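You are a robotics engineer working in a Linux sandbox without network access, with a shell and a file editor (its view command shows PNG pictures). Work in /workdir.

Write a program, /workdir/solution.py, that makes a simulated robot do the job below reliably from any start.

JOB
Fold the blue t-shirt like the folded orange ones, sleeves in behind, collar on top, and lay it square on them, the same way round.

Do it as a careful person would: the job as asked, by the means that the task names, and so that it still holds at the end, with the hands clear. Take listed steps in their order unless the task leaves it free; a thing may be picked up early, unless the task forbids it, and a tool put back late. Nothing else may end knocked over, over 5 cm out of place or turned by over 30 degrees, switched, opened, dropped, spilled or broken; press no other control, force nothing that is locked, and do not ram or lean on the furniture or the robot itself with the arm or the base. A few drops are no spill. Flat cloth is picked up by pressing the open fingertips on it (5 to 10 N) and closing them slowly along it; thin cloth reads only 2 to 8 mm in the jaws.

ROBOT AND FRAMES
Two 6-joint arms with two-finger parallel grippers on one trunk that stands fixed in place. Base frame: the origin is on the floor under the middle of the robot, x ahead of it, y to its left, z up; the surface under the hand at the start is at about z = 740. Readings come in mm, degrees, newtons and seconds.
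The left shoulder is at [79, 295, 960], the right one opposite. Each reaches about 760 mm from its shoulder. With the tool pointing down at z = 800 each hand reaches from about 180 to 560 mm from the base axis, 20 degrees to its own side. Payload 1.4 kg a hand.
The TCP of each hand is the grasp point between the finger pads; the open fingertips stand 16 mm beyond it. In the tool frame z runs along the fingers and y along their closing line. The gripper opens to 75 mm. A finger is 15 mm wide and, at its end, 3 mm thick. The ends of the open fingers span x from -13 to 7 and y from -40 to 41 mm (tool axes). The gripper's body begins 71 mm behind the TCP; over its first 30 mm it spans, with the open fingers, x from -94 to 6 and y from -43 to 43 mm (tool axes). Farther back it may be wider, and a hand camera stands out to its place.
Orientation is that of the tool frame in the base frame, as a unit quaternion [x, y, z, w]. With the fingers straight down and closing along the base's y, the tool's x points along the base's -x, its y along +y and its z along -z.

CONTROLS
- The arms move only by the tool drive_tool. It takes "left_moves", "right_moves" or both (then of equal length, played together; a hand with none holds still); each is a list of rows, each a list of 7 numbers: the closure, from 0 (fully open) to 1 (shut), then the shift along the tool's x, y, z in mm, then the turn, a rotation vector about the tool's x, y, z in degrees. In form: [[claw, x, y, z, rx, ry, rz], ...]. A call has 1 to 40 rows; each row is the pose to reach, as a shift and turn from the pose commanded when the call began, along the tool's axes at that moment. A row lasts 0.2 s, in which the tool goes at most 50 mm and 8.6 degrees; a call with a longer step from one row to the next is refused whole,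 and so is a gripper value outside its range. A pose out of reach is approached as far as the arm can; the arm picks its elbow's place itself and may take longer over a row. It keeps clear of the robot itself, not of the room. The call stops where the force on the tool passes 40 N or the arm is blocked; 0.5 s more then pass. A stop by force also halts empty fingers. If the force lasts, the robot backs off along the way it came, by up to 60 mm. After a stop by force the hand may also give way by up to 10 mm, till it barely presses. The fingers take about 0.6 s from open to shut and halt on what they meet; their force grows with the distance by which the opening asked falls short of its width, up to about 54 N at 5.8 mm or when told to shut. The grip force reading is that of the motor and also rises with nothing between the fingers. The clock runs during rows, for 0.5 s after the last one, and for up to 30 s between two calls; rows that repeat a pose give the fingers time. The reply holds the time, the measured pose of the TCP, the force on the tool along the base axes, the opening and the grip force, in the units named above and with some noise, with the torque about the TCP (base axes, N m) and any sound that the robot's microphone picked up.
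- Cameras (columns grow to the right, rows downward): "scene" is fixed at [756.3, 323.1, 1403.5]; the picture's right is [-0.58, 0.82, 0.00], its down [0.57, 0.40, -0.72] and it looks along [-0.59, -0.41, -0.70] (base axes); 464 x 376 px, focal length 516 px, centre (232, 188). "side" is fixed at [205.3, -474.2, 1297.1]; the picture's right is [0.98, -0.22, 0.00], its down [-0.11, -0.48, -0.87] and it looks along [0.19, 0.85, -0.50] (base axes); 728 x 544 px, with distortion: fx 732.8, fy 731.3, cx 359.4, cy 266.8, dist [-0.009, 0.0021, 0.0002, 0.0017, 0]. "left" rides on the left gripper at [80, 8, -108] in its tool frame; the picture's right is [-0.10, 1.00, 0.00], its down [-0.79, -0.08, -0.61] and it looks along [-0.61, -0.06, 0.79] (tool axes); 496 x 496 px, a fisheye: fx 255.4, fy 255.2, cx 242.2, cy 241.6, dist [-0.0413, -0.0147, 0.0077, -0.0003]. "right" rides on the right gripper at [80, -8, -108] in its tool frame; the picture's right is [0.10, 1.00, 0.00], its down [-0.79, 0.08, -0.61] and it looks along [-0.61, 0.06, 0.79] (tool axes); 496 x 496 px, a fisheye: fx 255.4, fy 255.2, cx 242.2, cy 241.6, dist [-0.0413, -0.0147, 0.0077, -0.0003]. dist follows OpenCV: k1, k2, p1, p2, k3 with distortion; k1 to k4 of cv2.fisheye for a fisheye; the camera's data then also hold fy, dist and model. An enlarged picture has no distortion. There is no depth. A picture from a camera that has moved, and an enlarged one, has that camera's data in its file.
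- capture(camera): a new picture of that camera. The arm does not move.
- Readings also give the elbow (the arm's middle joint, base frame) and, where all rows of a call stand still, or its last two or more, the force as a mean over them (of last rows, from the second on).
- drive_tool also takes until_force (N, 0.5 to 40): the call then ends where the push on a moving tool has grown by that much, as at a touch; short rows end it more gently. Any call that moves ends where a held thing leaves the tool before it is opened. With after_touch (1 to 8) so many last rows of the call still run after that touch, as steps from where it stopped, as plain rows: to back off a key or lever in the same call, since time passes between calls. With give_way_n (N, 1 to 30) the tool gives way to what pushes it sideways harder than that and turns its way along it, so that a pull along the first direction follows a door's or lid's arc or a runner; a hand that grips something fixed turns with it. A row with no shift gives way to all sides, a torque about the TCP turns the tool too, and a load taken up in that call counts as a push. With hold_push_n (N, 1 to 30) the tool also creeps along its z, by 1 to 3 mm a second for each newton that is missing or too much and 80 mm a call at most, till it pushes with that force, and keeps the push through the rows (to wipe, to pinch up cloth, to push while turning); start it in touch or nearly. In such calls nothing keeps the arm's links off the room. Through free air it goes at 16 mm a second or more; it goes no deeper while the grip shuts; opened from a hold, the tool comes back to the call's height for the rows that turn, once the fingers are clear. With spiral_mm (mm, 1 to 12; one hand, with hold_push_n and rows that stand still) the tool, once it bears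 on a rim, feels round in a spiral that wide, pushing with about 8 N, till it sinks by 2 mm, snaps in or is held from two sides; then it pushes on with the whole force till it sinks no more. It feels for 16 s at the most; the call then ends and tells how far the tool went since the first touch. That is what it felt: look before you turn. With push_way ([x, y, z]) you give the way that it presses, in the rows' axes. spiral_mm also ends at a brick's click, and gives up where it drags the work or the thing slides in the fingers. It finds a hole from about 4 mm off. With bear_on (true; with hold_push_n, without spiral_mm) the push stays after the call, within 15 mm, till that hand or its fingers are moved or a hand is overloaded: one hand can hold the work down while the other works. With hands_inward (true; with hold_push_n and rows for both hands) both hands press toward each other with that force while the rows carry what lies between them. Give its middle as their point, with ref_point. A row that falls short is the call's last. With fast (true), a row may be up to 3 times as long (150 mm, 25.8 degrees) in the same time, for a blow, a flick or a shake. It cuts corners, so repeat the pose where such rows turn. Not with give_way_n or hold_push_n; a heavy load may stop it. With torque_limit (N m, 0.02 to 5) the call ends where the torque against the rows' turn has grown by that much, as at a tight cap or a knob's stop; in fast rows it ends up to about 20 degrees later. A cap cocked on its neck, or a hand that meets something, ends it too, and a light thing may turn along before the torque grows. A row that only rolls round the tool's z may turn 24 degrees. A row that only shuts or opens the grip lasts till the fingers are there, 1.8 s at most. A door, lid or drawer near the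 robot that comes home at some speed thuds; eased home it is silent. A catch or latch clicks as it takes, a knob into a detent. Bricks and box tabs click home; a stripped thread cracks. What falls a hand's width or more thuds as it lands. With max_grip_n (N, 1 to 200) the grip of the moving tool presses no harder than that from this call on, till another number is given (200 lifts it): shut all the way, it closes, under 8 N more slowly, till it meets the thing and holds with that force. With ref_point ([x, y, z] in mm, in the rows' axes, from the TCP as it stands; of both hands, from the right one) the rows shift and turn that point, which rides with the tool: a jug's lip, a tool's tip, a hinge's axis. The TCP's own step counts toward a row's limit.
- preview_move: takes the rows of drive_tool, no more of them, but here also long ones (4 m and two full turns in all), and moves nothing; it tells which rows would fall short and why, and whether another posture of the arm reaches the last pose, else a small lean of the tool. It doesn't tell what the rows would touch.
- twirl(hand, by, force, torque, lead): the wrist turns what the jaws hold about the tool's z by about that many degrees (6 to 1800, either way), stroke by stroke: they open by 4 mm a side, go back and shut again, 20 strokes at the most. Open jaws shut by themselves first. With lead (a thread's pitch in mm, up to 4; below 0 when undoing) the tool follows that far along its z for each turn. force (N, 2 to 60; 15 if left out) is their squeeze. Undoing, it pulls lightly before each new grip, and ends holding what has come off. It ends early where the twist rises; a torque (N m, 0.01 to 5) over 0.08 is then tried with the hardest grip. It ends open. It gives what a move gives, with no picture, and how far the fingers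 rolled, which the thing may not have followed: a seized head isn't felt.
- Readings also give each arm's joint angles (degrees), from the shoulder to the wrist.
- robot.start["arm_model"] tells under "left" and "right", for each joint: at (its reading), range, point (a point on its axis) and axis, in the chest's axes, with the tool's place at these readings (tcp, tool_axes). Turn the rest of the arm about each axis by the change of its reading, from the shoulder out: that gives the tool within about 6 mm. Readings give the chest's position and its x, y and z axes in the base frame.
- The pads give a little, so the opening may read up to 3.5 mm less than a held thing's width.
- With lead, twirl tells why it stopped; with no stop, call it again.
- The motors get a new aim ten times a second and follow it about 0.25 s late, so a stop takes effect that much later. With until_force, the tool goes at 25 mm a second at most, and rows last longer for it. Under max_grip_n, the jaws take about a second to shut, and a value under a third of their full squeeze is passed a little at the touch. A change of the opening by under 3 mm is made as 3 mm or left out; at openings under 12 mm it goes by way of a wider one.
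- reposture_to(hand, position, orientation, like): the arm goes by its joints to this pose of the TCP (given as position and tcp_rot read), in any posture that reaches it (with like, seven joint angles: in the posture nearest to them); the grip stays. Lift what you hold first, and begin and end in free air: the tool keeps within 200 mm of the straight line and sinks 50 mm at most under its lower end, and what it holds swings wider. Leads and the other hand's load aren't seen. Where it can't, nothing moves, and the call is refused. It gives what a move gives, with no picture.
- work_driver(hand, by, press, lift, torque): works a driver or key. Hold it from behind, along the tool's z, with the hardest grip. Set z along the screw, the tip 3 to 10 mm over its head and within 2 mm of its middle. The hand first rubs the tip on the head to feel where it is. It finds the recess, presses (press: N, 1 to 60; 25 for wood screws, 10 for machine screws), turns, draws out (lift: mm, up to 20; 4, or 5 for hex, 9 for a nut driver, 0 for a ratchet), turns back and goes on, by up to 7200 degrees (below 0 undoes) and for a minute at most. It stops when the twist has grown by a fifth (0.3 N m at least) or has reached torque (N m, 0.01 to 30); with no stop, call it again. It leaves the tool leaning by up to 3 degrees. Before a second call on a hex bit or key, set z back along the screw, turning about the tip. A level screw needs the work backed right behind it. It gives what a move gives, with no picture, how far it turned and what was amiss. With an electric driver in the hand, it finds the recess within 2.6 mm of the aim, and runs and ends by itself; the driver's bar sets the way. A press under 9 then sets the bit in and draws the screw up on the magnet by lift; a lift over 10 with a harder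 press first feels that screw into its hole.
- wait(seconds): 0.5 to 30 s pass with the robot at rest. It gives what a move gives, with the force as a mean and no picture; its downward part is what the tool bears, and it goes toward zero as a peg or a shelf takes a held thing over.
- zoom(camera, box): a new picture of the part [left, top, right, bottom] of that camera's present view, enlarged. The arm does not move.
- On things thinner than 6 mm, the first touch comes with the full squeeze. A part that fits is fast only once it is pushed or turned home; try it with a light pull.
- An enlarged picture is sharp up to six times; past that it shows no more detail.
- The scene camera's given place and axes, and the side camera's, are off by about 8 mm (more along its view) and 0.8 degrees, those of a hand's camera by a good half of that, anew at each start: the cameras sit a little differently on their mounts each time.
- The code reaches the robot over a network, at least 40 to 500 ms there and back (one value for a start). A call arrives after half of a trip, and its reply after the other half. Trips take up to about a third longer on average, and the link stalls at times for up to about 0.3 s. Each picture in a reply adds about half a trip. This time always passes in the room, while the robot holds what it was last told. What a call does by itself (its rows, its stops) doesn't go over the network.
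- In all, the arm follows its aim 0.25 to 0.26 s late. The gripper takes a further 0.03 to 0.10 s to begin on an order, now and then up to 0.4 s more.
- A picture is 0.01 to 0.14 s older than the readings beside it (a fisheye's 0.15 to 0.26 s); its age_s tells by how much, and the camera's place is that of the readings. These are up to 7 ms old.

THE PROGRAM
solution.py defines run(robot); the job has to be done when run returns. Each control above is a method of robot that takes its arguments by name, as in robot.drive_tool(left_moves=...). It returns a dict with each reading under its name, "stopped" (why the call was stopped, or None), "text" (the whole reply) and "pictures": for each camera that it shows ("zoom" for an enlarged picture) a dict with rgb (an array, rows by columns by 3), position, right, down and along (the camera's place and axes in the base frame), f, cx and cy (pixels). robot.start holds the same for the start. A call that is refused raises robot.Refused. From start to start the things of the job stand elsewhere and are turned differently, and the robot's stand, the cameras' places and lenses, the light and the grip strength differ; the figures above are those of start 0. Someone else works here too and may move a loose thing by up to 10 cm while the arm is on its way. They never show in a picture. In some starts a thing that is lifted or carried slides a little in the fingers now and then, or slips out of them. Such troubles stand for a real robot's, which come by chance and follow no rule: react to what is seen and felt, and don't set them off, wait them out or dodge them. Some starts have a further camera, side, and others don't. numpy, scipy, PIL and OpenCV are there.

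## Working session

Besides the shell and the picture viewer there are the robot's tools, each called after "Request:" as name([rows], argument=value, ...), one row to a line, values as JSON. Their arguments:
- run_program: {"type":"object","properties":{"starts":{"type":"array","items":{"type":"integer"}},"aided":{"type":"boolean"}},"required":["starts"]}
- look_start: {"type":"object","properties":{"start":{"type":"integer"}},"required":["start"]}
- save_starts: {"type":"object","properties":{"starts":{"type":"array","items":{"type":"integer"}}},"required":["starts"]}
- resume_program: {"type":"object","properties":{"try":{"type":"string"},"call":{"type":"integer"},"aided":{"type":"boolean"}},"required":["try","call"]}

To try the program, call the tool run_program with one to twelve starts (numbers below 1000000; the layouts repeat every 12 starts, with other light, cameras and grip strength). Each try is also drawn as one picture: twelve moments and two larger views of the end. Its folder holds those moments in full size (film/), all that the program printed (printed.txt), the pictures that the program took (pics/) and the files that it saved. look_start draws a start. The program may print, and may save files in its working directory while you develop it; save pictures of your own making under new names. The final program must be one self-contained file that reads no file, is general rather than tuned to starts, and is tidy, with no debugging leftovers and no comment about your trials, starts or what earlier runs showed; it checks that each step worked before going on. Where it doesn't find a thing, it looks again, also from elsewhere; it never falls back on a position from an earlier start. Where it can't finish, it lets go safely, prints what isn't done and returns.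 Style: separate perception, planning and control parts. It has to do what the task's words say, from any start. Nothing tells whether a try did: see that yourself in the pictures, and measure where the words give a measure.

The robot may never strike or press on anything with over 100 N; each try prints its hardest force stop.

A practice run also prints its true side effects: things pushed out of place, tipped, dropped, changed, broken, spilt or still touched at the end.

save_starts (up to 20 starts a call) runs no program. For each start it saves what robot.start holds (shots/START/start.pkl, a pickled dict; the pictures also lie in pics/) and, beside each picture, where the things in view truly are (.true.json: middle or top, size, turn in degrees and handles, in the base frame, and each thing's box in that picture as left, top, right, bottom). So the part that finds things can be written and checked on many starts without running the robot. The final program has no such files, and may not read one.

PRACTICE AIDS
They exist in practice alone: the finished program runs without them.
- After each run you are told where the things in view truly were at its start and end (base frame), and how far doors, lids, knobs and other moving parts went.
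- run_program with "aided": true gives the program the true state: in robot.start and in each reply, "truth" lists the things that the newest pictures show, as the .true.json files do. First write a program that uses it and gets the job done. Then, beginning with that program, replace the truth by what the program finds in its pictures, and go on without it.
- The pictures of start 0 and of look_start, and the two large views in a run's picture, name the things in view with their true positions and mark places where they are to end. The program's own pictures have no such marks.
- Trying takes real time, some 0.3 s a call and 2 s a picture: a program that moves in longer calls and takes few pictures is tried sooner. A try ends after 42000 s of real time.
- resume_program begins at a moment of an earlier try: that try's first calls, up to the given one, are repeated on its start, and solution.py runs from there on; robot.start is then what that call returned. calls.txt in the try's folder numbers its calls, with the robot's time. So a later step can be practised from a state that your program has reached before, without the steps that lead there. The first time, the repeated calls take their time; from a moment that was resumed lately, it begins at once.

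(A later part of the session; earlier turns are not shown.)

```bash
cd /workdir && cat src/e_legs.py src/g_control.py
```

```text
# ======================================================================================
# Planning: the legs of looking, pinching, carrying and letting go
# ======================================================================================

QUICK, BRISK, GENTLE, CREEP = 470.0, 235.0, 120.0, 47.0  # mm per second
WIDE, NARROW = 75.0, 55.0  # openings for pinching a corner and a fold
GRIP = NARROW / 2  # cloth that a pinch takes up on either side
FOLDED_LENGTH = 241.0
HALF_HANG = FOLDED_LENGTH - GRIP
SWEEP = [(25, -15, 80, 85, 90, 0), (5, -10, 85, 80, 70, 35), (10, 30, 60, 72, 90, -35), (-10, 15, 95, 55, 110, 0),
         (-60, -14, 85, 85, 90, -15), (35, 5, 85, 78, 100, 20)]  # joint angles from which to see the whole table


def survey_pose(hand, target):
    """High up and tipped so that the hand's camera has a clear view of the table toward `target`."""
    turn = min(-SIDE[hand] * outward(hand, target), 34.0)
    return pose_at(hand, np.array([turn, -16.0, 85.0, 85.0, 90.0, 0.0]))


def overlook_pose(space, hand, target):
    """The pose from which the hand's camera sees all round `target` clear of the fingers, and most steeply."""
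    way = outward(hand, target)
    radii, heights, tilts = (a.ravel() for a in np.meshgrid(np.arange(150, 620, 25), np.arange(180, 470, 40),
                                                            np.arange(0, 61, 10)))
    poses = sloping(hand, at_height(shoulder(hand)[:2] + radii[:, None] * heading(way), heights), way, tilts, 0)
    (seat, lens), axes = space.calibration.mounts[hand], axes_of(poses)
    lenses = (poses[:, :3] + axes @ seat)[:, None]
    rays = at_height(Rectangle(target, way, 350, 350).corners(), PILE_HEIGHT) - lenses
    seen = rays @ axes @ lens
    down = np.degrees(np.arctan2(seen[..., 1], seen[..., 2]))
    at_shelf = lenses + rays * (SHELF_HIGH[2] - lenses[..., 2:]) / rays[..., 2:]
    behind_shelf = np.minimum(SHELF_HIGH - at_shelf, at_shelf - SHELF_LOW)[..., :2].min(-1)
    costs = (np.maximum(abs(down + 28) - 20, 0).max(1) + 10 * unit(rays.mean(1))[:, 2]
             + np.maximum(behind_shelf, 0).max(1) / 4 + np.maximum(6 - space.room(hand, poses)[0].min(-1), 0) ** 2)
    return poses[costs.argmin()]


@dataclass
class Span:
    """The line between the hands, or many such: its middle, the way it faces, its length and the hands' yaws on it."""
    middle: np.ndarray
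    angle: float
    gap: float
    yaws: tuple = (0.0, 0.0)
    limit: float = 105.0  # how far a hand's yaw follows the line, from the way its arm points

    @classmethod
    def between(cls, left, right):
        return cls((left + right) / 2, bearing(left - right) - 90, norm(left - right))

    @classmethod
    def held_by(cls, poses):
        span = cls.between(*(poses[hand][:2] for hand in HANDS))
        return replace(span, yaws=tuple(poses[hand][YAW] - span.angle for hand in HANDS))

    def place(self, hand, ahead=0.0):
        out = heading(self.angle)
        return self.middle + ahead * out + SIDE[hand] * self.gap / 2 * left_of(out)

    def moved(self, ahead=0.0, wider=0.0):
        return replace(self, middle=self.middle + ahead * heading(self.angle), gap=self.gap + wider)

    def pick(self, index):
        return replace(self, middle=self.middle[index], angle=self.angle[index])

    def poses(self, space, height):
        return {hand: space.settle(hand, self.place(hand), height,
                                   natural_yaw(hand, self.place(hand), self.angle + yaw, self.limit))
                for hand, yaw in zip(HANDS, self.yaws)}


def withdrawn(hand, pose, rise):
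    """Higher by `rise`, and nearer to the shoulder if the arm is stretched."""
    out = pose[:2] - shoulder(hand)[:2]
    return pose + np.r_[-unit(out) * np.clip(norm(out) - 480, 0, rise), rise, 0, 0, 0]


def add_pinch(route, poses, width, slide=(0.0, 0.0), hover=100.0):
    """Down onto the cloth with open jaws, press, and shut, sliding by `slide` to end at the poses."""
    slide = np.r_[slide, 0, 0, 0, 0]
    starts = {hand: pose - slide for hand, pose in poses.items()}
    route.jaws(poses, width)
    route.move({hand: lifted(pose, hover) for hand, pose in starts.items()}, QUICK)
    route.move({hand: lifted(pose, 30) for hand, pose in starts.items()}, BRISK)
    route.move(starts, CREEP, exact=True)
    for share in (0.5, 1.0):
        route.jaws(poses, width, share * PINCH_FORCE)
        route.pause(1)
    for step in range(5):
        route.jaws(poses, width * (1 - step / 4), PINCH_FORCE + 0.5 * (step % 2))
        route.move({hand: pose + slide * min(step + 1, 4) / 4 for hand, pose in starts.items()}, exact=True)
    route.pause(1)
    route.jaws(poses, 0.0)


def add_pinches(route, poses, width, slide=(0.0, 0.0)):
    """Both hands pinch: at once where there is room for it, else the one that reaches over the other first."""
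    if arms_gap(*(route.space.room(hand, poses[hand])[1] for hand in HANDS)) > 50:
        return add_pinch(route, poses, width, slide)
    near, far = sorted(HANDS, key=lambda hand: poses[hand][0])
    aside = poses[near] + [-10, 120 * SIDE[near], 0, 0, 0, 0]
    route.jaws(HANDS, width)
    route.move({near: lifted(aside, 130), far: lifted(poses[far], 150)}, QUICK)
    route.move({near: lifted(aside, 60), far: lifted(poses[far], 100)}, BRISK)
    add_pinch(route, {far: poses[far]}, width, slide)
    add_pinch(route, {near: poses[near]}, width, slide, 45.0)


def add_carry(route, span, height, speed):
    """Lift what both hands have pinched and bring it to `span`, turning it on the way."""
    route.shift(HANDS, [0, 0, 80], BRISK)
    first, last = {hand: route.end(hand) for hand in HANDS}, span.poses(route.space, height)
    start, low = Span.held_by(first), first["left"][2] - TABLE_Z
    for share in np.linspace(0, 1, 6)[1:]:
        now = Span(start.middle + share * (span.middle - start.middle),
                   start.angle + share * wrap(span.angle - start.angle), start.gap + min(3 * share, 1) * (span.gap - start.gap))
        poses = {hand: route.space.settle(hand, now.place(hand), low + (height - low) * min(1.5 * share, 1),
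                                          first[hand][YAW] + share * (last[hand][YAW] - first[hand][YAW]))
                 for hand in HANDS}
        for hand, pose in poses.items():
            pose[TILT] += max(first[hand][TILT] - pose[TILT], 0) * (1 - share ** 2)
        route.move(poses, speed)


def add_shakes(route, span, height, count=2):
    here = span.poses(route.space, height)
    for ahead in (55, -55) * count:
        route.move({hand: placed(here[hand], span.place(hand, ahead), height) for hand in HANDS}, 600.0)


def add_lay(route, span, travel, hang, rest):
    """Let the hanging cloth's end touch down `travel` ahead of `span`, draw it out from there and let go."""
    way = np.sign(travel)
    route.move(span.moved(travel).poses(route.space, hang + 40), 1.5 * BRISK)
    route.pause(2)
    for ahead, height, speed in ((travel, hang, 200), (travel - 80 * way, hang - 50, 200), (55 * way, 50, 215), (0, rest, GENTLE)):
        route.move(span.moved(ahead).poses(route.space, height), speed)
    add_release(route, HANDS, -way * heading(span.angle))


def add_tuck(route, span, way):
    """Raise the pinched fold toward the body, which lies `way` of it, till the wing hangs; then lay it on the wing."""
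    for ahead, height, speed in ((23, 75, BRISK), (73, 140, BRISK), (148, 170, BRISK), (148, 170, 0), (148, 130, BRISK),
                                 (48, 48, 190), (-2, 10, GENTLE)):
        if speed:
            route.move(span.moved(way * ahead, 6).poses(route.space, height), speed)
        else:
            route.pause(2)
    add_release(route, HANDS, -way * heading(span.angle))


def add_halving(route, lay):
    """Lift the strip by its middle and lay it down doubled."""
    add_carry(route, lay.span.moved(lay.travel), HALF_HANG + 40, BRISK)
    add_lay(route, lay.span, lay.travel, HALF_HANG, 15)


def add_tow(route, hand, stops):
    """Draw the pinched edge through `stops`, each a place, a height and the way in which the edge then leads."""
    yaw = route.end(hand)[YAW] - stops[0][2]
    for place, height, way in stops[1:]:
        route.move({hand: route.space.settle(hand, place, height, natural_yaw(hand, place, yaw + way, 105))}, 140.0)
    add_release(route, [hand], heading(stops[-1][2]))


def add_release(route, hands, away, width=40.0, sweep=35.0):
    """Open so that the inner finger stays put, and stroke the held edge down with it."""
    for opening, slide in ((0.0, width / 4), (width / 2, width / 4), (width, 0.0)):
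        route.jaws(hands, opening)
        route.shift(hands, np.r_[slide * away, 0])
    route.shift(hands, np.r_[sweep * away, 0], 2 * CREEP)
    route.shift(hands, [0, 0, 30], BRISK)
    route.move({hand: withdrawn(hand, route.end(hand), 60) for hand in hands}, 1.5 * BRISK)


def add_lowering(route, hand, lay):
    """One hand, alone with the hanging shirt, draws it down onto the table."""
    route.jaws([OTHER[hand]], OPENING)
    route.move({OTHER[hand]: survey_pose(OTHER[hand], shoulder(OTHER[hand])[:2] + heading(15 * SIDE[OTHER[hand]]))}, QUICK)
    span = replace(lay.span, gap=150.0)
    for share, height, speed in ((0.6, 480, BRISK), (0.8, 420, BRISK), (0.2, 60, BRISK), (0.1, 25, GENTLE)):
        place = span.place(hand, share * lay.travel)
        route.move({hand: route.space.settle(hand, place, height, natural_yaw(hand, place, route.end(hand)[YAW], 45))}, speed)
    route.jaws([hand], OPENING)
    route.pause(2)


# ======================================================================================
# Control: the arms and their cameras
# ======================================================================================

MAX_ROWS, MAX_CALL_TURN, PLAIN_SHIFT, PLAIN_TURN = 40, 160.0, 49.5, 8.5


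class Stopped(Failure):
    """A move did not run to its end."""


class Arms:
    """Plays rows of true poses on the robot, and takes pictures with the hands' cameras."""

    def __init__(self, robot, calibration):
        self.robot, self.calibration = robot, calibration
        self.space = Space(calibration)
        self.reply = robot.start
        self.aims = [self._read_frame(hand) for hand in HANDS]
        self.take_bearings()

    def _read_frame(self, hand):
        return (np.array(self.reply[hand + "_position"], float),
                Rotation.from_quat(self.reply[hand + "_tcp_rot"]).as_matrix())

    def _read_joints(self, hand):
        return np.delete(np.array(self.reply[hand + "_joint angles"], float), 2)

    def pose(self, hand):
        return self.calibration.true_pose(hand, self._read_joints(hand))

    def opening(self, hand):
        return self.reply[hand + "_grip_width"]

    def holds_cloth(self, hand):
        return 1.2 < self.opening(hand) < 16

    def take_bearings(self):
        """Go on from where the hands truly are."""
        widths = np.array([min(self.opening(hand), OPENING) for hand in HANDS])
        self.row = Row(np.array([self.pose(hand) for hand in HANDS]), widths * (widths > 16), np.zeros(2))

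    def picture(self, hand, box=None):
        if box is None:
            data = self.robot.capture(camera=hand)["pictures"][hand]
        else:
            data = self.robot.zoom(camera=hand, box=box)["pictures"]["zoom"]
        return self.calibration.locate(Picture(hand, data, self._read_joints(hand)))

    @contextlib.contextmanager
    def route(self):
        """A route from where the hands are, to be filled with legs; it is played as the block ends."""
        route = Route(self.space, self.row)
        yield route
        self.play(route.rows())

    def open_jaws(self):
        self.reply = self.robot.drive_tool(left_moves=[[0.0] * 7] * 3, right_moves=[[0.0] * 7] * 3)
        self.take_bearings()

    def _aims(self, row):
        """The TCP frames to command so that the soft arms truly stand and push as the row says."""
        aims = []
        for hand, pose, push in zip(HANDS, row.poses, row.pushes):
            joints = joints_for(hand, pose)
            tip, axes = tool_frame(hand, self.calibration.readings_for(hand, joints) + yielding(hand, joints, push))
            aims.append((tip - FINGERTIP * axes[:, 2], axes))
        return aims

    def play(self, rows):
        while rows:
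            moves, aims, fast = ([], []), self.aims, False
            for row in rows[:MAX_ROWS]:
                ahead = self._aims(row)
                turns = [turn_between(old[1], new[1]) for old, new in zip(self.aims, ahead)]
                if norm(np.array(turns)).max() > MAX_CALL_TURN:
                    break
                for i, (place, axes) in enumerate(ahead):
                    origin, frame = self.aims[i]
                    fast |= norm(place - aims[i][0]) > PLAIN_SHIFT or norm(turn_between(aims[i][1], axes)) > PLAIN_TURN
                    moves[i].append(np.r_[1 - row.widths[i] / OPENING, frame.T @ (place - origin), turns[i]].tolist())
                aims = ahead
            self._drive(moves, bool(fast), aims, rows[len(moves[0]) - 1])
            rows = rows[len(moves[0]):]

    def _drive(self, moves, fast, aims, last):
        preview = self.robot.preview_move(left_moves=moves[0], right_moves=moves[1])["text"]
        if "fall short" in preview:
            raise Unreachable(preview)
        self.reply = self.robot.drive_tool(left_moves=moves[0], right_moves=moves[1], fast=fast)
        self.aims, self.row = aims, last
        if self.reply["stopped"] or "out of reach" in self.reply["text"]:
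            self.aims = [self._read_frame(hand) for hand in HANDS]
            self.take_bearings()
            raise Stopped(self.reply["stopped"] or "a hand fell short")
```

```bash
cd /workdir && cat src/f_steps.py
```

```text
# ======================================================================================
# Planning: where to take hold of the shirt, and where to lay it
# ======================================================================================

# Distances of the two long folds from the shirt's middle. They close in toward the hem, which ends
# underneath and widens a little while it hangs.
HEM_FOLD, TOP_FOLD, SEAM = 94.0, 105.0, 152.0
INSET, SIDE_INSET = 20.0, 16.0
STACK_LIFT, STACK_OVERSHOOT = 85.0, 10.0


@dataclass
class Hold:
    """Two spots by which to hang the shirt. In a lengthwise hold the first is on the hem."""
    kind: str
    cost: float
    spots: np.ndarray
    closings: tuple
    hang: float = 440.0
    body: np.ndarray = None  # in a lengthwise hold, the way from the held line to the shirt's middle
    slack: bool = True  # whether there may be cloth to pull out between the spots

    @property
    def lengthwise(self):
        return self.body is not None

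    @property
    def width(self):
        return NARROW if self.lengthwise else WIDE


def lengthwise_holds(lie):
    """Along a fold line or a side seam: hung from these, the rest of the shirt falls straight."""
    for side, (hem, top) in itertools.product((1, -1), itertools.product((HEM_FOLD, SEAM), (TOP_FOLD, SEAM))):
        ends, misses = lie.line(side * hem, side * top)
        way, on_fold = unit(ends[1] - ends[0]), SEAM not in (hem, top)
        if norm(ends[1] - ends[0]) > 280:
            cost = (0.0 if on_fold else 1.5) + np.maximum(misses - 8, 0).sum() / 18 + 3.5 * (1 - lie.wing(side))
            yield Hold("fold" if on_fold else "seam", cost, ends + np.outer([INSET, -INSET], way), (bearing(way) + 90,) * 2,
                       SLEEVE_TIP[0] + (hem + 3 * top) / 4 - 22, -side * lie.spread.across, misses.max() > 15 or not on_fold)


def corner_holds(lie):
    """By two of the shirt's own corners, which lets fall what is turned in at the other end."""
    hem, tip, shoulder_ = (HEM_CORNER, 135.0), (SLEEVE_TIP, 197.0), (SHOULDER, 240.0)
    collar_in, hem_in = lie.miss((0.0, 440.0)) > 15, lie.miss((0.0, 15.0)) > 15
    pairs = [("side", 4.2, 430, (hem, side), (tip, side)) for side in (1, -1)]
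    pairs += [("hem", 4.0 if collar_in else 7.0, 450, (hem, 1), (hem, -1)),
              ("shoulders", 3.5 if hem_in else 4.5, 410, (shoulder_, 1), (shoulder_, -1)),
              ("sleeves", 5.5, 370, (tip, 1), (tip, -1))]
    for kind, cost, hang, *ends in pairs:
        tips = np.array([np.multiply(point, [side, 1]) for (point, _), side in ends])
        inward = np.array([heading(way) * [side, 1] for (_, way), side in ends])
        spots = lie.spread.on_table(tips + 28 * inward)
        if lie.survey.shape.outside(spots).max() < -4:
            yield Hold(kind, cost + np.maximum(lie.miss(tips) - 10, 0).sum() / 15, spots,
                       tuple(bearing(spots - lie.spread.on_table(tips)) + 90), hang)


def outline_holds(survey, laid):
    """By two corners of the outline. What hung lowest, or juts out sharply, is likely a corner of the shirt."""
    corners = survey.corners()
    tips = np.array([corner.tip for corner in corners])
    worth = np.clip((np.array([corner.sharpness for corner in corners]) - 50) / 90, 0, 1)
    depth = abs((tips - laid.middle) @ heading(laid.angle)) if laid else np.zeros(len(tips))
    worth = np.maximum(worth, 1.3 * (depth / max(depth.max(), 120)) ** 4)
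    for i, j in itertools.combinations(range(len(corners)), 2):
        apart, same_line = norm(tips[i] - tips[j]), laid is not None and max(depth[i], depth[j]) < 90
        if apart > 130:
            yield Hold("outline", 9.0 - worth[i] - worth[j] - min(apart, 420) / 200 + 2.0 * same_line,
                       np.array([corners[k].tip + 28 * corners[k].inward for k in (i, j)]),
                       tuple(bearing(corners[k].inward) + 90 for k in (i, j)))


def second_fold(lie):
    """The spots and the way to the body for the second long fold, if the first is made and the rest lies well."""
    if not (lie.known and lie.survey.face_up):
        return None
    side, heights = max((1, -1), key=lie.wing), np.linspace(40, 400, 10)
    edge = np.array([lie.survey.shape.stretch(lie.spread.on_table((0, v)), -side * lie.spread.across)[1] for v in heights])
    line = np.polyfit(heights, edge, 1)
    hem, top = np.polyval(line, [0, top_edge(TOP_FOLD)])
    ends, misses = lie.line(side * (2 * HEM_FOLD - hem), side * (2 * TOP_FOLD - top))
    flaws = [abs(edge - np.polyval(line, heights)).max() / 14, abs(hem - HEM_FOLD) / 28, abs(top - TOP_FOLD) / 18,
             lie.panel_flaw(-side * 75, side * 115) / 18, misses.max() / 22, (1 - lie.wing(side)) / 0.35]
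    print('flaws', np.round(flaws, 2), round(hem), round(top))  # DEV
    if max(flaws) > 1:
        return None
    return ends + np.outer([INSET, -INSET], unit(ends[1] - ends[0])), -side * lie.spread.across


def trailed(way, pull, distance, box):
    """Which way a garment's edge leads once it has been drawn so far in the direction `pull`."""
    arm = box.length / 2 - GRIP / 2
    pivot = arm + (box.length ** 2 + box.width ** 2) / (13 * arm)
    return pull + 2 * np.degrees(np.arctan(np.tan(np.radians(wrap(way - pull)) / 2) * np.exp(-distance / pivot)))


def leading_with(box, turn):
    """The box as it is towed: its length runs toward the edge that lies `turn` (quarter turns, in degrees) from its top."""
    sides = (box.width, box.length) if turn % 180 else (box.length, box.width)
    return Rectangle(box.centre, box.angle + turn, *sides)


def cheapest(costs, extra, limit=200):
    """The index at which the costs, with an `extra` cost that is dear to reckon, are least, and that total."""
    best = (int(np.argmin(costs)), np.inf)
    for index in np.argsort(costs)[:limit]:
        if costs[index] >= best[1]:
            break
        best = min(best, (index, costs[index] + extra(index)), key=lambda found: found[1])
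    return best


@dataclass
class Lay:
    """Where the hands end when they lay the cloth, and how far ahead of that they begin."""
    span: Span
    travel: float
    cost: float


@dataclass
class Tow:
    """One hand's pinch on an edge, and the stops through which it draws it."""
    hand: str
    pose: np.ndarray
    stops: list


class Planner:
    """Chooses poses and places so that each step is in reach and leaves the next one in reach."""

    def __init__(self, space):
        self.space, self.table = space, space.calibration.table
        self.reach = functools.lru_cache(None)(functools.partial(Reach, Space(space.calibration)))
        self._halving_cost = functools.lru_cache(None)(self._halving_cost)

    def home(self):
        """A good place to lay the shirt, however it is held."""
        return self.lay(Hold("any", 0.0, None, None), 400.0, 1)

    @staticmethod
    def _spans(gap, turns, step):
        angle, x, y = (a.ravel() for a in np.meshgrid(turns, np.arange(80.0, 720, step), np.arange(-640.0, 641, step)))
        return Span(np.c_[x, y], angle, gap)

    def _overhang(self, points, margin=10.0):
        return (np.maximum(self.table.outside(points) + margin, 0) / 50) ** 2

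    def _crowding(self, boxes, margin=25.0):
        pile = self.space.pile
        gap = np.minimum(pile.outside(boxes.corners()).min(0), boxes.outside(pile.corners()[:, None]).min(0))
        return (np.maximum(margin - np.minimum(gap, pile.outside(boxes.centre)), 0) / 16) ** 2

    def _lay_costs(self, spans, trail, hang, yaws):
        """For each span, the cost and the travel of laying there; `yaws` gives a hand's choice of yaws at a place."""
        def cost(height, ahead):
            return sum(self.reach(height).cost(hand, place, *yaws(hand, place))
                       for hand in HANDS for place in [spans.place(hand, trail * ahead)])

        travels = hang + np.array([25.0, 0, -25, -55, -90, -130])
        starts = np.array([cost(50 * round(hang / 50 + 0.4), travel) + (max(hang + 25 - travel, 0) / 55) ** 2 for travel in travels])
        cloth = Rectangle(spans.moved(trail * 0.37 * hang).middle, spans.angle, 0.84 * hang, spans.gap + 30)
        swept = Rectangle(spans.moved(trail * (hang / 2 - 35)).middle, spans.angle, hang + 70, spans.gap + 50)
        costs = cost(12, 0) + cost(12, -55) + starts.min(0) + self._overhang(cloth.corners()).sum(0) + self._crowding(swept)
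        return costs, trail * travels[starts.argmin(0)]

    def _pinch_costs(self, spans, *closings):
        return sum(self.reach(0).cost(hand, place, *(closing + turn for closing in closings for turn in (90, -90)))
                   + 4 * self._overhang(place, 25) for hand in HANDS for place in [spans.place(hand)])

    def lay(self, hold, gap, trail, collar=None):
        """Where to lay the held shirt; with `collar`, the hand at that end, this makes the first long fold."""
        spans = self._spans(gap, np.arange(-60.0, 61, 5), 20)
        if hold.lengthwise:
            costs, travels = self._lay_costs(spans, trail, hold.hang, lambda *_: (spans.angle + 90, spans.angle - 90))
            beyond = hold.hang - SLEEVE_TIP[0] + TOP_FOLD - (15 if collar else 0)
            costs += self._pinch_costs(spans.moved(trail * beyond, 425 - gap), spans.angle)
        else:
            costs, travels = self._lay_costs(spans, trail, hold.hang, lambda hand, place: [outward(hand, place)])
            costs += 0.3 * self._pinch_costs(spans.moved(trail * 300, 400 - gap), *(spans.angle + np.c_[[0, 45, 90, 135]]))
        if collar:
            middles, ups = spans.moved(trail * (TOP_FOLD - GRIP)).middle, spans.angle + 90 * SIDE[collar]
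            index, cost = cheapest(costs, lambda i: min(self.halving_cost(middles[i], ups[i]), 4.0), 1500)
        else:
            index, cost = costs.argmin(), costs.min()
        return Lay(spans.pick(index), travels[index], cost)

    def spreading(self, lie, holds, start):
        """The first of these holds that is in reach: it, the poses that pinch it, its lay, and the hand at the collar
        if this makes the first long fold."""
        for hold in holds:
            for cost, poses, lay, collar in sorted(self._ways_to_hold(hold, lie.survey.face_up), key=lambda way: way[0]):
                route = Route(self.space, start)
                add_pinches(route, poses, hold.width)
                add_carry(route, lay.span.moved(0.45 * lay.travel), hold.hang + 70, QUICK)
                add_lay(route, lay.span, lay.travel, hold.hang, 12)
                if route.possible():
                    return hold, poses, lay, collar
        raise Unreachable("no hold on the shirt is in reach")

    def _ways_to_hold(self, hold, face_up):
        play = 20 if hold.lengthwise else 60
        for order in ([0, 1], [1, 0]):
            spots, closings = hold.spots[order], np.array(hold.closings)[order]
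            span = Span.between(*spots)
            if abs(wrap(span.angle)) > 125 or not self.space.together(spots, closings, play)[1]:
                continue
            trail, collar = 1, None
            if hold.lengthwise:
                trail = np.sign(hold.body @ heading(span.angle)) * (1 if face_up else -1)
                collar = HANDS[order.index(1)] if hold.kind == "fold" and face_up else None
            lay = self.lay(hold, max(span.gap + 8, 400), trail, collar)
            turn = wrap(lay.span.angle - span.angle)
            wishes = [outward(hand, lay.span.place(hand, min(lay.travel / 2, 0))) for hand in HANDS]
            if hold.lengthwise:
                wishes = [wish + wrap(lay.span.angle + 90 - wish, 180) for wish in wishes]
            cost, poses = self.space.together(spots, closings, play, np.array(wishes) - turn)
            if poses:
                lay.span = replace(lay.span, gap=span.gap + 8, yaws=Span.held_by(poses).yaws, limit=105 if hold.lengthwise else 50)
                yield cost + lay.cost + abs(turn) / 90, poses, lay, collar

    def tucking(self, spots, body):
        """The poses that pinch the second long fold, and which way of their span the body lies."""
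        ways = [self.space.together(spots[order] + GRIP * body, [bearing(body)] * 2, 20, slide=GRIP * body)
                for order in ([0, 1], [1, 0]) if abs(wrap(Span.between(*spots[order]).angle)) < 110]
        _, poses = min(ways, key=lambda way: way[0])
        if not poses:
            raise Unreachable("the second long fold is out of reach")
        return poses, np.sign(body @ heading(Span.held_by(poses).angle))

    def halving_poses(self, span):
        places = [span.place(hand) for hand in HANDS]
        if self.table.outside(places).max() > -20:
            return np.inf, None
        return self.space.together(places, [span.angle] * 2, 20)

    def halving_cost(self, middle, up):
        """The cost of pinching across a strip at `middle`, with some room for it lying a little elsewhere."""
        return self._halving_cost(*np.round(middle / 20).astype(int).tolist(), int(round(wrap(up) / 5)))

    def _halving_cost(self, x, y, up):
        return self.halving_poses(Span(20.0 * np.array([x, y]), 5.0 * up, HEM_FOLD + TOP_FOLD - 2 * SIDE_INSET - 10))[0]

    def halving(self, span, width, start):
        """The poses that pinch across the strip at this span, and its lay; nothing if that is out of reach."""
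        cost, poses = self.halving_poses(span)
        if cost > 6:
            return None
        lay = self.packet_lay(Span.held_by(poses), width)
        route = Route(self.space, start)
        add_pinches(route, poses, NARROW)
        add_halving(route, lay)
        return (poses, lay) if route.possible() else None

    def packet_lay(self, held, width):
        """Where to lay the shirt that hangs by its middle, so that it can be drawn onto the pile from there."""
        spans = replace(self._spans(held.gap - 8, np.arange(-100.0, 101, 5), 20), yaws=held.yaws)
        yaws = dict(zip(HANDS, held.yaws))
        costs, travels = self._lay_costs(spans, 1, HALF_HANG, lambda hand, place: [
            natural_yaw(hand, place, spans.angle + yaws[hand], spans.limit)])
        for hand in HANDS:
            off = wrap(spans.angle + yaws[hand] - outward(hand, spans.place(hand)))
            costs += (np.maximum(abs(off) - spans.limit, 0) / 25) ** 2
        packets = Rectangle(spans.moved(FOLDED_LENGTH / 2 - GRIP).middle, spans.angle, FOLDED_LENGTH, width)
        near = np.nonzero(costs < costs.min() + 8)[0]
        costs = costs[near] + np.minimum(self.stacking_cost(packets.pick(near)), 6)

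        def tightness(index):
            poses = spans.pick(near[index]).poses(self.space, 15)
            return max(8 - self.space.margins(np.array([poses[hand] for hand in HANDS])).min(), 0) ** 2 / 16

        index, cost = cheapest(costs, tightness, 400)
        return Lay(spans.pick(near[index]), travels[near[index]], cost)

    def _hitch_cost(self, hand, hitch, way):
        return np.maximum(*(self.reach(0).cost(hand, hitch + out * heading(way), way + 90, way - 90) for out in (0, GRIP)))

    def _stackings(self, packets):
        """The ways to draw packets onto the pile by a side: the cost, the hand and the stops of each."""
        for turn in (90, -90):
            box, goal = leading_with(packets, turn), leading_with(self.space.pile, turn)
            hitch, end = box.point(box.length / 2 - GRIP, 0), goal.point(box.length / 2 - GRIP + STACK_OVERSHOOT, 0)
            reach = {hand: self._hitch_cost(hand, hitch, box.angle) + self.reach(55).cost(
                hand, end + 55 * goal.along, *(goal.angle + np.array([[75], [105], [-75], [-105]]))) for hand in HANDS}
            room = (np.maximum(self.space.pile.outside(hitch) * -1 + 130, 0) / 25) ** 2 + 4 * self._overhang(hitch, 40)
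            for aside in np.arange(-90.0, 91, 10):
                bend = end - 160 * goal.along + aside * left_of(goal.along)
                stops, slip = [(hitch, box.angle)], 0.0
                for place in (bend, end):
                    pull, (last, way) = bearing(place - stops[-1][0]), stops[-1]
                    slip = np.maximum(slip, abs(wrap(pull - way)))
                    stops.append((place, trailed(way, pull, norm(place - last), box)))
                cost = room + (slip / 35) ** 2 + (wrap(stops[-1][1] - goal.angle) / 2.5) ** 2 + norm(bend - hitch) / 160
                for hand in HANDS:
                    yield cost + reach[hand], hand, stops

    def stacking_cost(self, packets):
        return np.min([cost for cost, _, _ in self._stackings(packets)], 0)

    def stacking(self, packet):
        """The tow that takes the packet up onto the pile, its leading corners lifted clear of the pile's edge."""
        _, hand, stops = min(self._stackings(replace(packet, centre=packet.centre[None])), key=lambda way: way[0][0])
        places, ways = np.vstack([place for place, _ in stops]), np.unwrap(np.hstack([way for _, way in stops]), period=360)
        marks = np.r_[0.0, np.cumsum(norm(np.diff(places, axis=0)))]
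        run = np.unique(np.r_[0, 30, 70, marks[1:], marks[-1] - 130, marks[-1] - 60])
        heights = np.interp(run, [0, 30, 70, marks[-1] - 130, marks[-1] - 60, marks[-1]],
                            [0, 45, STACK_LIFT, STACK_LIFT, PILE_HEIGHT + 22, PILE_HEIGHT + 14])
        path = np.stack([np.interp(run, marks, track) for track in places.T], 1)
        return self._tow(hand, list(zip(path, heights, np.interp(run, marks, ways))))

    def haul(self, garment, edges, next_cost):
        """The straight tow along the table, by one of these edges, that leaves the garment best for the next step."""
        options = []
        for turn in edges:
            box = leading_with(garment, turn)
            arm = box.length / 2 - GRIP
            hitch = box.point(arm, 0)
            off, distance = (a.ravel() for a in np.meshgrid(np.arange(-90.0, 91, 7.5), np.arange(30.0, 451, 30)))
            costs = distance / 300 + (off / 60) ** 2
            for share in (0.5, 1.0):
                end = hitch + share * distance[:, None] * heading(box.angle + off)
                way = trailed(box.angle, box.angle + off, share * distance, box)
                moved = Rectangle(end - arm * heading(way), way, box.length, box.width)
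                costs += self._crowding(moved) / 2 + self._overhang(moved.corners(), -40).sum(0) / 4
            for hand in HANDS:
                reach = (self._hitch_cost(hand, hitch[None], box.angle)
                         + self.reach(12).cost(hand, end + 55 * heading(way), *(way + np.array([[60], [90], [120], [-60], [-90], [-120]]))))
                index, cost = cheapest(costs + reach, lambda i: next_cost(leading_with(moved.pick(i), -turn)))
                options.append((cost, hand, hitch, box.angle, off[index], distance[index], box))
        cost, hand, hitch, way, off, distance, box = min(options, key=lambda option: option[0])
        if cost == np.inf:
            raise Unreachable("the shirt cannot be drawn to where both hands reach it")
        return self._tow(hand, [(hitch + run * heading(way + off), 16.0, trailed(way, way + off, run, box))
                                for run in distance * np.array([0, 0.1, 0.4, 0.7, 1])])

    def _tow(self, hand, stops):
        (hitch, _, way), (end, _, last_way) = stops[0], stops[-1]
        wish = outward(hand, (hitch + end) / 2) - wrap(last_way - way) / 2
        stance = self.space.stance(hand, hitch, way, 20, wish + wrap(way + 90 - wish, 180), -GRIP * heading(way))
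        if not len(stance.costs):
            raise Unreachable("the edge of the shirt is out of reach")
        return Tow(hand, stance.poses[0], stops)
```

```bash
cd /workdir && cat src/h_job.py dev/trial.py dev/dbg.py
```

```text
# ======================================================================================
# The job. Each step looks whether the one before it worked, acts, and names the step that follows.
# ======================================================================================

MAX_STEPS = 22


class Job:
    def __init__(self, robot):
        self.calibration = Calibration(robot.start)
        self.arms = Arms(robot, self.calibration)
        self.space = self.arms.space
        self.planner = self.laid = None
        self.whereabouts = np.array([450.0, 0.0])
        self.kinds = []

    def do(self):
        self.get_bearings()
        self.go_on(self.spread)

    def go_on(self, step):
        failures = 0
        for _ in range(MAX_STEPS):
            try:
                step, failures = step(), 0
            except (Failure, self.arms.robot.Refused) as trouble:
                print(f"{step.__name__}: {trouble}")
                self.set_down()
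                failures += 1
                if failures > 1:
                    step = self.spread
            if step is None:
                return
        raise Failure("the shirt is not folded and stacked")

    # ---- Looking ----

    def take_pictures(self, poses):
        with self.arms.route() as route:
            route.move({hand: poses.get(hand, survey_pose(hand, self.whereabouts)) for hand in HANDS}, QUICK)
            route.pause(2)
        return [self.arms.picture(hand) for hand in poses]

    def sweep(self):
        return [picture for joints in SWEEP
                for picture in self.take_pictures({hand: pose_at(hand, np.array(joints, float)) for hand in HANDS})]

    def search(self, colour, heights, pictures=None):
        """Roughly where the garment of this colour is, from the picture of a sweep that shows the most of it."""
        surveys = [Survey([picture], self.calibration.table, colour, heights) for picture in pictures or self.sweep()]
        found = [survey for survey in surveys if survey.found]
        if not found:
            raise Failure(f"nothing {colour.__name__} is on the table")
        return np.median([survey.centre for survey in found], axis=0)

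    def get_bearings(self):
        pictures = self.sweep()
        if self.calibration.fit(pictures) < 0.6 and self.calibration.fit(self.sweep()) < 0.4:
            raise Failure("the table's edges are not clear")
        self.arms.take_bearings()
        pictures = [self.calibration.locate(picture) for picture in pictures]
        self.whereabouts = self.search(Picture.blue, FLAT, pictures)
        self.look_at_pile(self.search(Picture.orange, PILED, pictures))

    def survey(self, poses, colour, heights):
        pictures = self.take_pictures(poses)
        survey = Survey(pictures, self.calibration.table, colour, heights)
        if survey.found:
            outline = at_height(survey.outline, heights[-1])
            pictures += [self.arms.picture(picture.hand, picture.box_around(outline)) for picture in pictures]
            survey = Survey(pictures, self.calibration.table, colour, heights)
        return survey

    def overlook(self, place):
        near = min(HANDS, key=lambda hand: norm(place - shoulder(hand)[:2]))
        return {near: overlook_pose(self.space, near, place)}

    def look_at_pile(self, place):
        for _ in range(3):
            survey = self.survey(self.overlook(place), Picture.orange, PILED)
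            if survey.found and survey.face_up and not survey.cut_off:
                known = self.space.pile
                self.space.pile = Rectangle.around(survey.outline).facing(survey.centre - survey.print_centre)
                if not known or norm(known.centre - self.space.pile.centre) > 20:
                    self.planner = Planner(self.space)
                return
            place = survey.centre if survey.found else self.search(Picture.orange, PILED)
        raise Failure("the pile of orange shirts was not found")

    def look_at_shirt(self, heights=FLAT):
        for attempt in range(3):
            poses = {} if heights == STACKED else {hand: survey_pose(hand, self.whereabouts) for hand in HANDS}
            if attempt == 1 or not poses:
                poses.update(self.overlook(self.whereabouts))
            survey = self.survey(poses, Picture.blue, heights)
            self.whereabouts = survey.centre if survey.found else self.search(Picture.blue, FLAT)
            if survey.found and (attempt == 2 or not survey.cut_off):
                return survey
        raise Failure("the blue shirt was not found")

    # ---- Handling ----

    def pinch(self, poses, width, slide=(0.0, 0.0)):
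        with self.arms.route() as route:
            (add_pinches if len(poses) > 1 else add_pinch)(route, poses, width, slide)
        if not all(self.arms.holds_cloth(hand) for hand in poses):
            raise Failure("a pinch came up empty")

    def pull_taut(self, span, height):
        """Spread the hands till they lag behind their aim; returns the length of the cloth between them."""
        gap = span.gap
        while span.gap - gap < 24 and span.gap < 600:
            span = span.moved(wider=55)
            try:
                with self.arms.route() as route:
                    route.move(span.poses(self.space, height), BRISK)
                    route.pause(1)
            except Unreachable:
                break
            gap = norm(self.arms.pose("left")[:3] - self.arms.pose("right")[:3])
        return gap - 8

    def tow(self, tow):
        self.pinch({tow.hand: tow.pose}, NARROW, -(GRIP - 3) * heading(tow.stops[0][2]))
        with self.arms.route() as route:
            add_tow(route, tow.hand, tow.stops)
        self.whereabouts = tow.stops[-1][0] - 100 * heading(tow.stops[-1][2])

    def set_down(self):
        """After a mishap: lay on the table whatever still hangs from a hand, open the jaws and lift them."""
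        for _ in range(3):
            self.arms.take_bearings()
            holding = [hand for hand in HANDS if self.arms.holds_cloth(hand) and self.arms.pose(hand)[2] > TABLE_Z + 100]
            try:
                with self.arms.route() as route:
                    route.jaws([hand for hand in HANDS if hand not in holding], OPENING)
                    route.pause(2)
                    if holding:
                        add_lowering(route, holding[-1], self.planner.home)
                        self.whereabouts = self.planner.home.span.moved(150).middle
                    route.move({hand: lifted(route.end(hand), max(TABLE_Z + 130 - route.end(hand)[2], 0)) for hand in HANDS}, BRISK)
                return
            except Failure as trouble:
                print(f"letting go: {trouble}")
        self.arms.open_jaws()

    # ---- Steps ----

    def spread(self, survey=None):
        """Hang the shirt from both hands, shake it and lay it out; from a fold line, this makes the first long fold."""
        lie = Lie(survey or self.look_at_shirt())
        holds = list(outline_holds(lie.survey, self.laid))
        if lie.known:
            holds += [*lengthwise_holds(lie), *corner_holds(lie)]
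        holds.sort(key=lambda hold: hold.cost + 0.5 * self.kinds[-4:].count(hold.kind) * (hold.kind != "outline"))
        hold, poses, lay, collar = self.planner.spreading(lie, holds, self.arms.row)
        self.kinds.append(hold.kind)
        self.laid = None
        self.pinch(poses, hold.width)
        hanging, height = lay.span.moved(0.45 * lay.travel, -12), hold.hang + 70
        with self.arms.route() as route:
            add_carry(route, hanging, height, QUICK)
        if hold.slack:
            hanging = replace(hanging, gap=self.pull_taut(hanging, height) - 10)
            found = self.planner.lay(hold, hanging.gap + 10, np.sign(lay.travel), collar)
            lay = replace(found, span=replace(found.span, yaws=lay.span.yaws, limit=lay.span.limit))
        with self.arms.route() as route:
            route.move(hanging.poses(self.space, height), BRISK)
            add_shakes(route, hanging, height)
            add_lay(route, lay.span, lay.travel, hold.hang, 8 if hold.lengthwise else 13)
        self.laid, self.whereabouts = lay.span, lay.span.moved(0.45 * lay.travel).middle
        return self.tuck if collar else self.spread

    def tuck(self):
        """Fold the second side in behind, which leaves a strip."""
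        survey = self.look_at_shirt()
        fold = second_fold(Lie(survey))
        if fold is None:
            return self.spread(survey)
        poses, way = self.planner.tucking(*fold)
        self.laid = None
        self.pinch(poses, NARROW, GRIP * fold[1])
        with self.arms.route() as route:
            add_tuck(route, Span.held_by(poses), way)
        return self.halve

    def halve(self):
        """Lift the strip by its middle and lay it with the lower half underneath."""
        survey = self.look_at_shirt(FOLDED)
        strip = survey.face_up and survey.box(survey.print_centre - survey.centre)
        if not strip or not is_neat(survey, strip, (440, 505), (170, 232), 18):
            return self.spread(survey)
        middle = strip.point(strip.local(survey.outline)[:, 0].max() - FOLDED_LENGTH, 0)
        across = left_of(strip.along)
        edges = survey.shape.stretch(middle, across) + [SIDE_INSET, -SIDE_INSET]
        plan = self.planner.halving(Span.between(*(middle + edges[::-1, None] * across)), strip.width + 15, self.arms.row)
        if not plan:
            self.tow(self.planner.haul(strip, (0, 180), lambda moved: self.planner.halving_cost(moved.centre, moved.angle)))
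            return self.halve
        poses, lay = plan
        self.pinch(poses, NARROW)
        with self.arms.route() as route:
            add_halving(route, lay)
        self.whereabouts = lay.span.moved(HALF_HANG / 2).middle
        return self.stack

    def stack(self):
        """Draw the folded shirt up onto the pile."""
        self.look_at_pile(self.space.pile.centre)
        survey = self.look_at_shirt(FOLDED)
        packet = survey.face_up and survey.box(survey.centre - survey.print_centre)
        if not packet or not is_neat(survey, packet, (205, 280), (175, 260), 30):
            return self.spread(survey)
        cost = lambda moved: self.planner.stacking_cost(replace(moved, centre=moved.centre[None]))[0]
        if cost(packet) > 6:
            self.tow(self.planner.haul(packet, (90, -90, 180), cost))
            return self.stack
        self.tow(self.planner.stacking(packet))
        return self.inspect

    def inspect(self):
        self.whereabouts = self.space.pile.centre
        survey = self.look_at_shirt(STACKED)
        survey.box(self.space.pile.along)


def is_neat(survey, box, lengths, widths, ragged):
    return (lengths[0] < box.length < lengths[1] and widths[0] < box.width < widths[1]
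            and box.outside(survey.outline).max() < ragged)


def run(robot):
    job = Job(robot)
    try:
        job.do()
        print("The blue shirt lies folded on the pile.")
    except (Failure, robot.Refused) as trouble:
        job.set_down()
        print(f"Not done: {trouble}")
"""dev wrapper: runs the job with logs, drawings and saved states"""
from dbg import *
import sol
from sol import *
from kit import mine
def mosaic(pictures,centre,z,half=380,cell=1.5):
    g=Grid(centre-half,centre+half,cell);best=np.full(g.shape,-1e9);im=np.zeros((*g.shape,3),np.float32)
    for p in pictures:
        px=g.pixels(p,z);ok=sample(~grow(shrink(p.robot(),2),4),px)>.9
        w=np.where(ok,-norm(g.points-p.position[:2])*(1 if p.fisheye is not None else .3),-1e8);u=w>best;im[u]=sample(p.rgb,px)[u];best[u]=w[u]
    im=np.clip(im*1.25,0,255).astype(np.uint8)[...,::-1].transpose(1,0,2)[::-1,::-1].copy()
    return im,lambda P:np.round(g.shape[0]-1-g.to_cells(np.asarray(P)[...,:2])[...,::-1]).astype(np.int32)
def slim(p): return dict(hand=p.hand,joints=p.joints,rgb=p.rgb,cx=p.centre[0],cy=p.centre[1],f=p.focal[0],fy=p.focal[1],dist=p.fisheye,model='fisheye' if p.fisheye is not None else '',position=p.position,axes=p.axes)
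def fat(d):
    p=Picture(d['hand'],d,d['joints']);p.position,p.axes=d['position'],d['axes'];return p
def f0(x): return np.round(x).astype(int).tolist()
def rect(r): return f'c{f0(r.centre)} a{r.angle:.1f} L{r.length:.0f} W{r.width:.0f}'
class View:
    "the newest top view, drawn on as plans are made"
    im=None
    @classmethod
    def save(c):
        if c.im is not None: cv2.imwrite(c.name,c.im)
    @classmethod
    def poly(c,P,col=(0,0,255),closed=True):
        if c.im is not None: cv2.polylines(c.im,[c.T(P)],closed,col,1);c.save()
    @classmethod
    def mark(c,p,t='',col=(0,255,0)):
        if c.im is not None: q=tuple(c.T(p).tolist());cv2.circle(c.im,q,3,col,-1);cv2.putText(c.im,t,(q[0]+5,q[1]-3),0,.45,col,1);c.save()
    @classmethod
    def text(c,t):
        if c.im is not None: c.line+=16;cv2.putText(c.im,t,(4,c.line),0,.5,(0,0,0),3);cv2.putText(c.im,t,(4,c.line),0,.5,(255,255,255),1);c.save()
_Survey=sol.Survey
class Survey(_Survey):
    def __init__(s,pictures,*a): super().__init__(pictures,*a);s.pictures=pictures
sol.Survey=Survey
def wrapfn(owner,name,after):
    old=getattr(owner,name)
    def new(*a,**k): t=time.time();r=old(*a,**k);after(r,*a,**k);return r
    setattr(owner,name,new)
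def said(*a): log('>>',*a)
def _lie(r,s,survey):
    said('lie score',round(s.spread.score),'origin',f0(s.spread.origin),'angle',round(s.spread.angle),'wings',round(s.wing(1),2),round(s.wing(-1),2),'face',survey.face_up);View.poly(s.spread.on_table(SHIRT));View.text(f'fit {s.spread.score:.0f}')
wrapfn(sol.Lie,'__init__',_lie)
def _spreading(r,s,lie,holds,start):
    h,poses,lay,col=r;said('HOLD',h.kind,round(h.cost,1),'rank',[id(x) for x in holds].index(id(h)),'gap',round(norm(h.spots[0]-h.spots[1])),'slack',h.slack,'lay',f0(lay.span.middle),lay.span.angle,round(lay.travel),round(lay.cost,1),col,'| first',[(x.kind,round(float(x.cost),1)) for x in holds[:5]]);View.text(f'{h.kind} {h.cost:.1f} {col or ""} {lay.travel:.0f}')
wrapfn(sol.Planner,'spreading',_spreading)
wrapfn(sol.Planner,'packet_lay',lambda r,*a:said('packet lay',f0(r.span.middle),r.span.angle,round(r.travel),round(r.cost,1),f0(r.span.yaws)))
wrapfn(sol.Planner,'halving_poses',lambda r,s,span:None)
wrapfn(_Survey,'box',lambda r,s,up:(said('box',rect(r),'ragged',round(r.outside(s.outline).max()),round(r.outside(s.outline).min())),View.poly(r.corners(),(0,255,255)),View.text(rect(r))))
class Trial(Job):
    def __init__(s,robot):
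        super().__init__(robot);s.robot=robot;s.k=0;s.step='start'
    def survey(s,poses,colour,heights):
        S=super().survey(poses,colour,heights);s.k+=1;b=blue(s.robot.truth);tag=f'{s.k:02d}_{s.step}_{colour.__name__}'
        pickle.dump(dict(pictures=[slim(p) for p in S.pictures],table=s.calibration.table,heights=heights,truth=s.robot.truth,pile=s.space.pile,laid=s.laid,yaw=bearing(mine(s.calibration,[1,0,0])),call=s.robot.n),open(f'look_{tag}.pkl','wb'))
        small=heights!=FLAT and s.step!='halve'
        View.im,View.T=mosaic(S.pictures,S.centre if S.found else np.array([450,0.]),TABLE_Z+heights[-1],*((200,.8) if small else (375,1.5)));View.name=f'top_{tag}.png';View.line=0;View.text(f's{start_no()} {tag}')
        if S.found: View.poly(S.outline,(255,255,255))
        if colour is Picture.blue:
            if s.space.pile: View.poly(s.space.pile.corners(),(0,128,255))
            if b and 'own_corners' in b:
                for p,n in zip(b['own_corners']+[b['neck']],['H0','H1','S0','S1','N']): View.mark(mine(s.calibration,p),n,(0,255,255))
        said('LOOK',tag,'area',int(S.area),'print',int(S.print_area),'cut',S.cut_off,'centre',f0(S.centre) if S.found else None,{k:v for k,v in (b or {}).items() if k in('lies_open','top_z')});return S
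    def pinch(s,poses,*a):
        for h,p in poses.items(): View.mark(p,h[0].upper())
        try: super().pinch(poses,*a)
        finally: said('pinch',*[(h[0],f0(p[[0,1,3,4]]),'err',f0((s.arms.pose(h)-p)[:3]),s.arms.opening(h)) for h,p in poses.items()])
    def pull_taut(s,span,height): r=super().pull_taut(span,height);said('taut',round(span.gap),'->',round(r));return r
    def tow(s,t):
        said('tow',t.hand,[(f0(p),round(h),round(float(w))) for p,h,w in t.stops]);View.poly(np.array([p for p,_,_ in t.stops]),(0,255,0),False);super().tow(t)
    def look_at_pile(s,*a): super().look_at_pile(*a);said('pile',rect(s.space.pile))
    def set_down(s): said('SET DOWN',traceback.format_exc(limit=-2));super().set_down()
    def store(s,name):
        d={k:v for k,v in s.__dict__.items() if k not in('arms','robot','planner','space','store')};d.update(aims=s.arms.aims,row=s.arms.row,pile=s.space.pile,next=name)
        pickle.dump(d,open(f'state_{s.robot.n:03d}_{name}.pkl','wb'))
def stepper(name):
    def step(s,*a):
        if not a: s.store(name)
        s.step=name;said('STEP',name,'call',s.robot.n,'t',s.arms.reply['time_s']);return getattr(Job,name)(s,*a)
    step.__name__=name;setattr(Trial,name,step)
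for n in ('spread','tuck','halve','stack','inspect'): stepper(n)
class Timeout(BaseException): pass
def trial(robot,state=None,limit=7200,cls=None):
    robot=Spy(robot);job=(cls or Trial)(robot);sol.print=lambda *a:said('PRINT',*a);t0=time.time();store=job.store
    def timed(name):
        store(name)
        if time.time()-t0>limit and name=='spread': raise Timeout
    job.store=timed
    try:
        if state:
            d=pickle.load(open(f'/workdir/runs/{state}.pkl','rb'));job.calibration=job.arms.calibration=job.space.calibration=d.pop('calibration')
            job.arms.aims,job.arms.row,job.space.pile,first=(d.pop(k) for k in('aims','row','pile','next'));job.__dict__.update(d);job.planner=Planner(job.space);robot.n=int(state.split('state_')[1][:3])
            job.go_on(getattr(job,first))
        else: job.do()
        said('DONE')
    except Timeout: said('TIMEOUT')
    except Exception: said('FAILED',traceback.format_exc())
    said('END',robot.truth);print(open('log.txt').read().count('STEP'),'steps',[l for l in open('log.txt') if l.startswith('>> ') and l[3:7] in('DONE','TIME','FAIL')])
"""development wrapper: logs every call and saves pictures"""
import sys,os,time,pickle,traceback
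sys.path.insert(0,'/workdir/dev')
import numpy as np
np.set_printoptions(precision=1,suppress=True,linewidth=200)
LOG=None
def log(*a):
    global LOG
    if LOG is None: LOG=open('log.txt','a')
    print(*a,file=LOG,flush=True)
def start_no(): return int(os.getcwd().split('start')[-1].split('_')[0])
def blue(truth):
    for t in truth or []:
        if t['name'].startswith('blue'): return t
class Spy:
    def __init__(s,robot):
        s.r=robot;s.start=robot.start;s.Refused=robot.Refused;s.n=0;s.last=robot.start;s.truth=robot.start.get('truth');s.t0=time.time();s.tag=''
    def __getattr__(s,name):
        def call(**kw):
            t=time.time();r=getattr(s.r,name)(**kw);s.n+=1
            if name=='preview_move':
                if 'every row' not in r['text']: log('PREVIEW',r['text'])
                return r
            if blue(r.get('truth')): s.truth=r['truth']
            if name in('capture','zoom'):
                pic=dict(r['pictures']['zoom' if name=='zoom' else kw['camera']])
                pickle.dump({'pic':pic,'cam':kw['camera'],'read':{k:v for k,v in s.last.items() if k not in('pictures','arm_model')},'truth':r.get('truth')},open(f"shot_{s.n:03d}_{kw['camera']}{'_z' if name=='zoom' else ''}.pkl",'wb'))
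                log(f"#{s.n} {name} {kw['camera']} real={time.time()-t:.0f}")
            else:
                if 'time_s' in r: s.last=r
                pickle.dump((s.n,name,kw,{k:v for k,v in r.items() if k!='pictures'}),open('calls.pkl','ab'))
                n=max([len(v) for k,v in kw.items() if k.endswith('_moves')]+[0])
                log(f"#{s.n} {name} t={r.get('time_s')} real={time.time()-t:.0f}/{time.time()-s.t0:.0f} rows={n}",{k:v for k,v in kw.items() if not k.endswith('_moves')} or '',
                    *[f"{h[0].upper()} {np.round(r[h+'_position']).astype(int).tolist()} F{np.round(r[h+'_force']).astype(int).tolist()} w{r[h+'_grip_width']}" for h in('left','right') if h+'_position' in r],r.get('stopped') or '')
                extra=[l for l in r['text'].split('\n') if l and not l.startswith(('left_','right_','time_s','chest','left joints','right joints','truth'))]
                if extra: log('    TEXT',' | '.join(extra)[:400])
            return r
        return call
def draw(S,name,marks=(),polys=(),half=380):
    """top view mosaic: robot at the bottom, its left on the left"""
    import cv2,sol
    c=S.centre if S.found else np.array([450,50.]);g=sol.Grid(c-half,c+half,1.5);best=np.full(g.shape,-1e9);im=np.zeros((*g.shape,3),np.float32)
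    for p in S.pictures:
        px=g.pixels(p,sol.CLOTH_Z);ok=sol.sample(~sol.grow(sol.shrink(p.robot(),2),4),px)>.9
        w=np.where(ok,-sol.norm(g.points-p.position[:2])*(1 if p.fisheye is not None else .5),-1e8);u=w>best;im[u]=sol.sample(p.rgb,px)[u];best[u]=w[u]
    im=np.clip(im*1.25,0,255).astype(np.uint8)[...,::-1].copy()
    T=lambda P:(g.shape[0]-1-g.to_cells(P)[...,::-1]).astype(np.int32)
    im=im.transpose(1,0,2)[::-1,::-1].copy()
    if S.found: cv2.polylines(im,[T(S.outline)],True,(255,255,255),1)
    for P in polys: cv2.polylines(im,[T(np.asarray(P))],True,(0,0,255),1)
    for p,t,col in marks:
        q=tuple(map(int,T(np.asarray(p)[:2])));cv2.circle(im,q,4,col,-1);cv2.putText(im,t,(q[0]+5,q[1]-3),0,.5,col,1)
    if name: cv2.imwrite(name,im)
    return im
```

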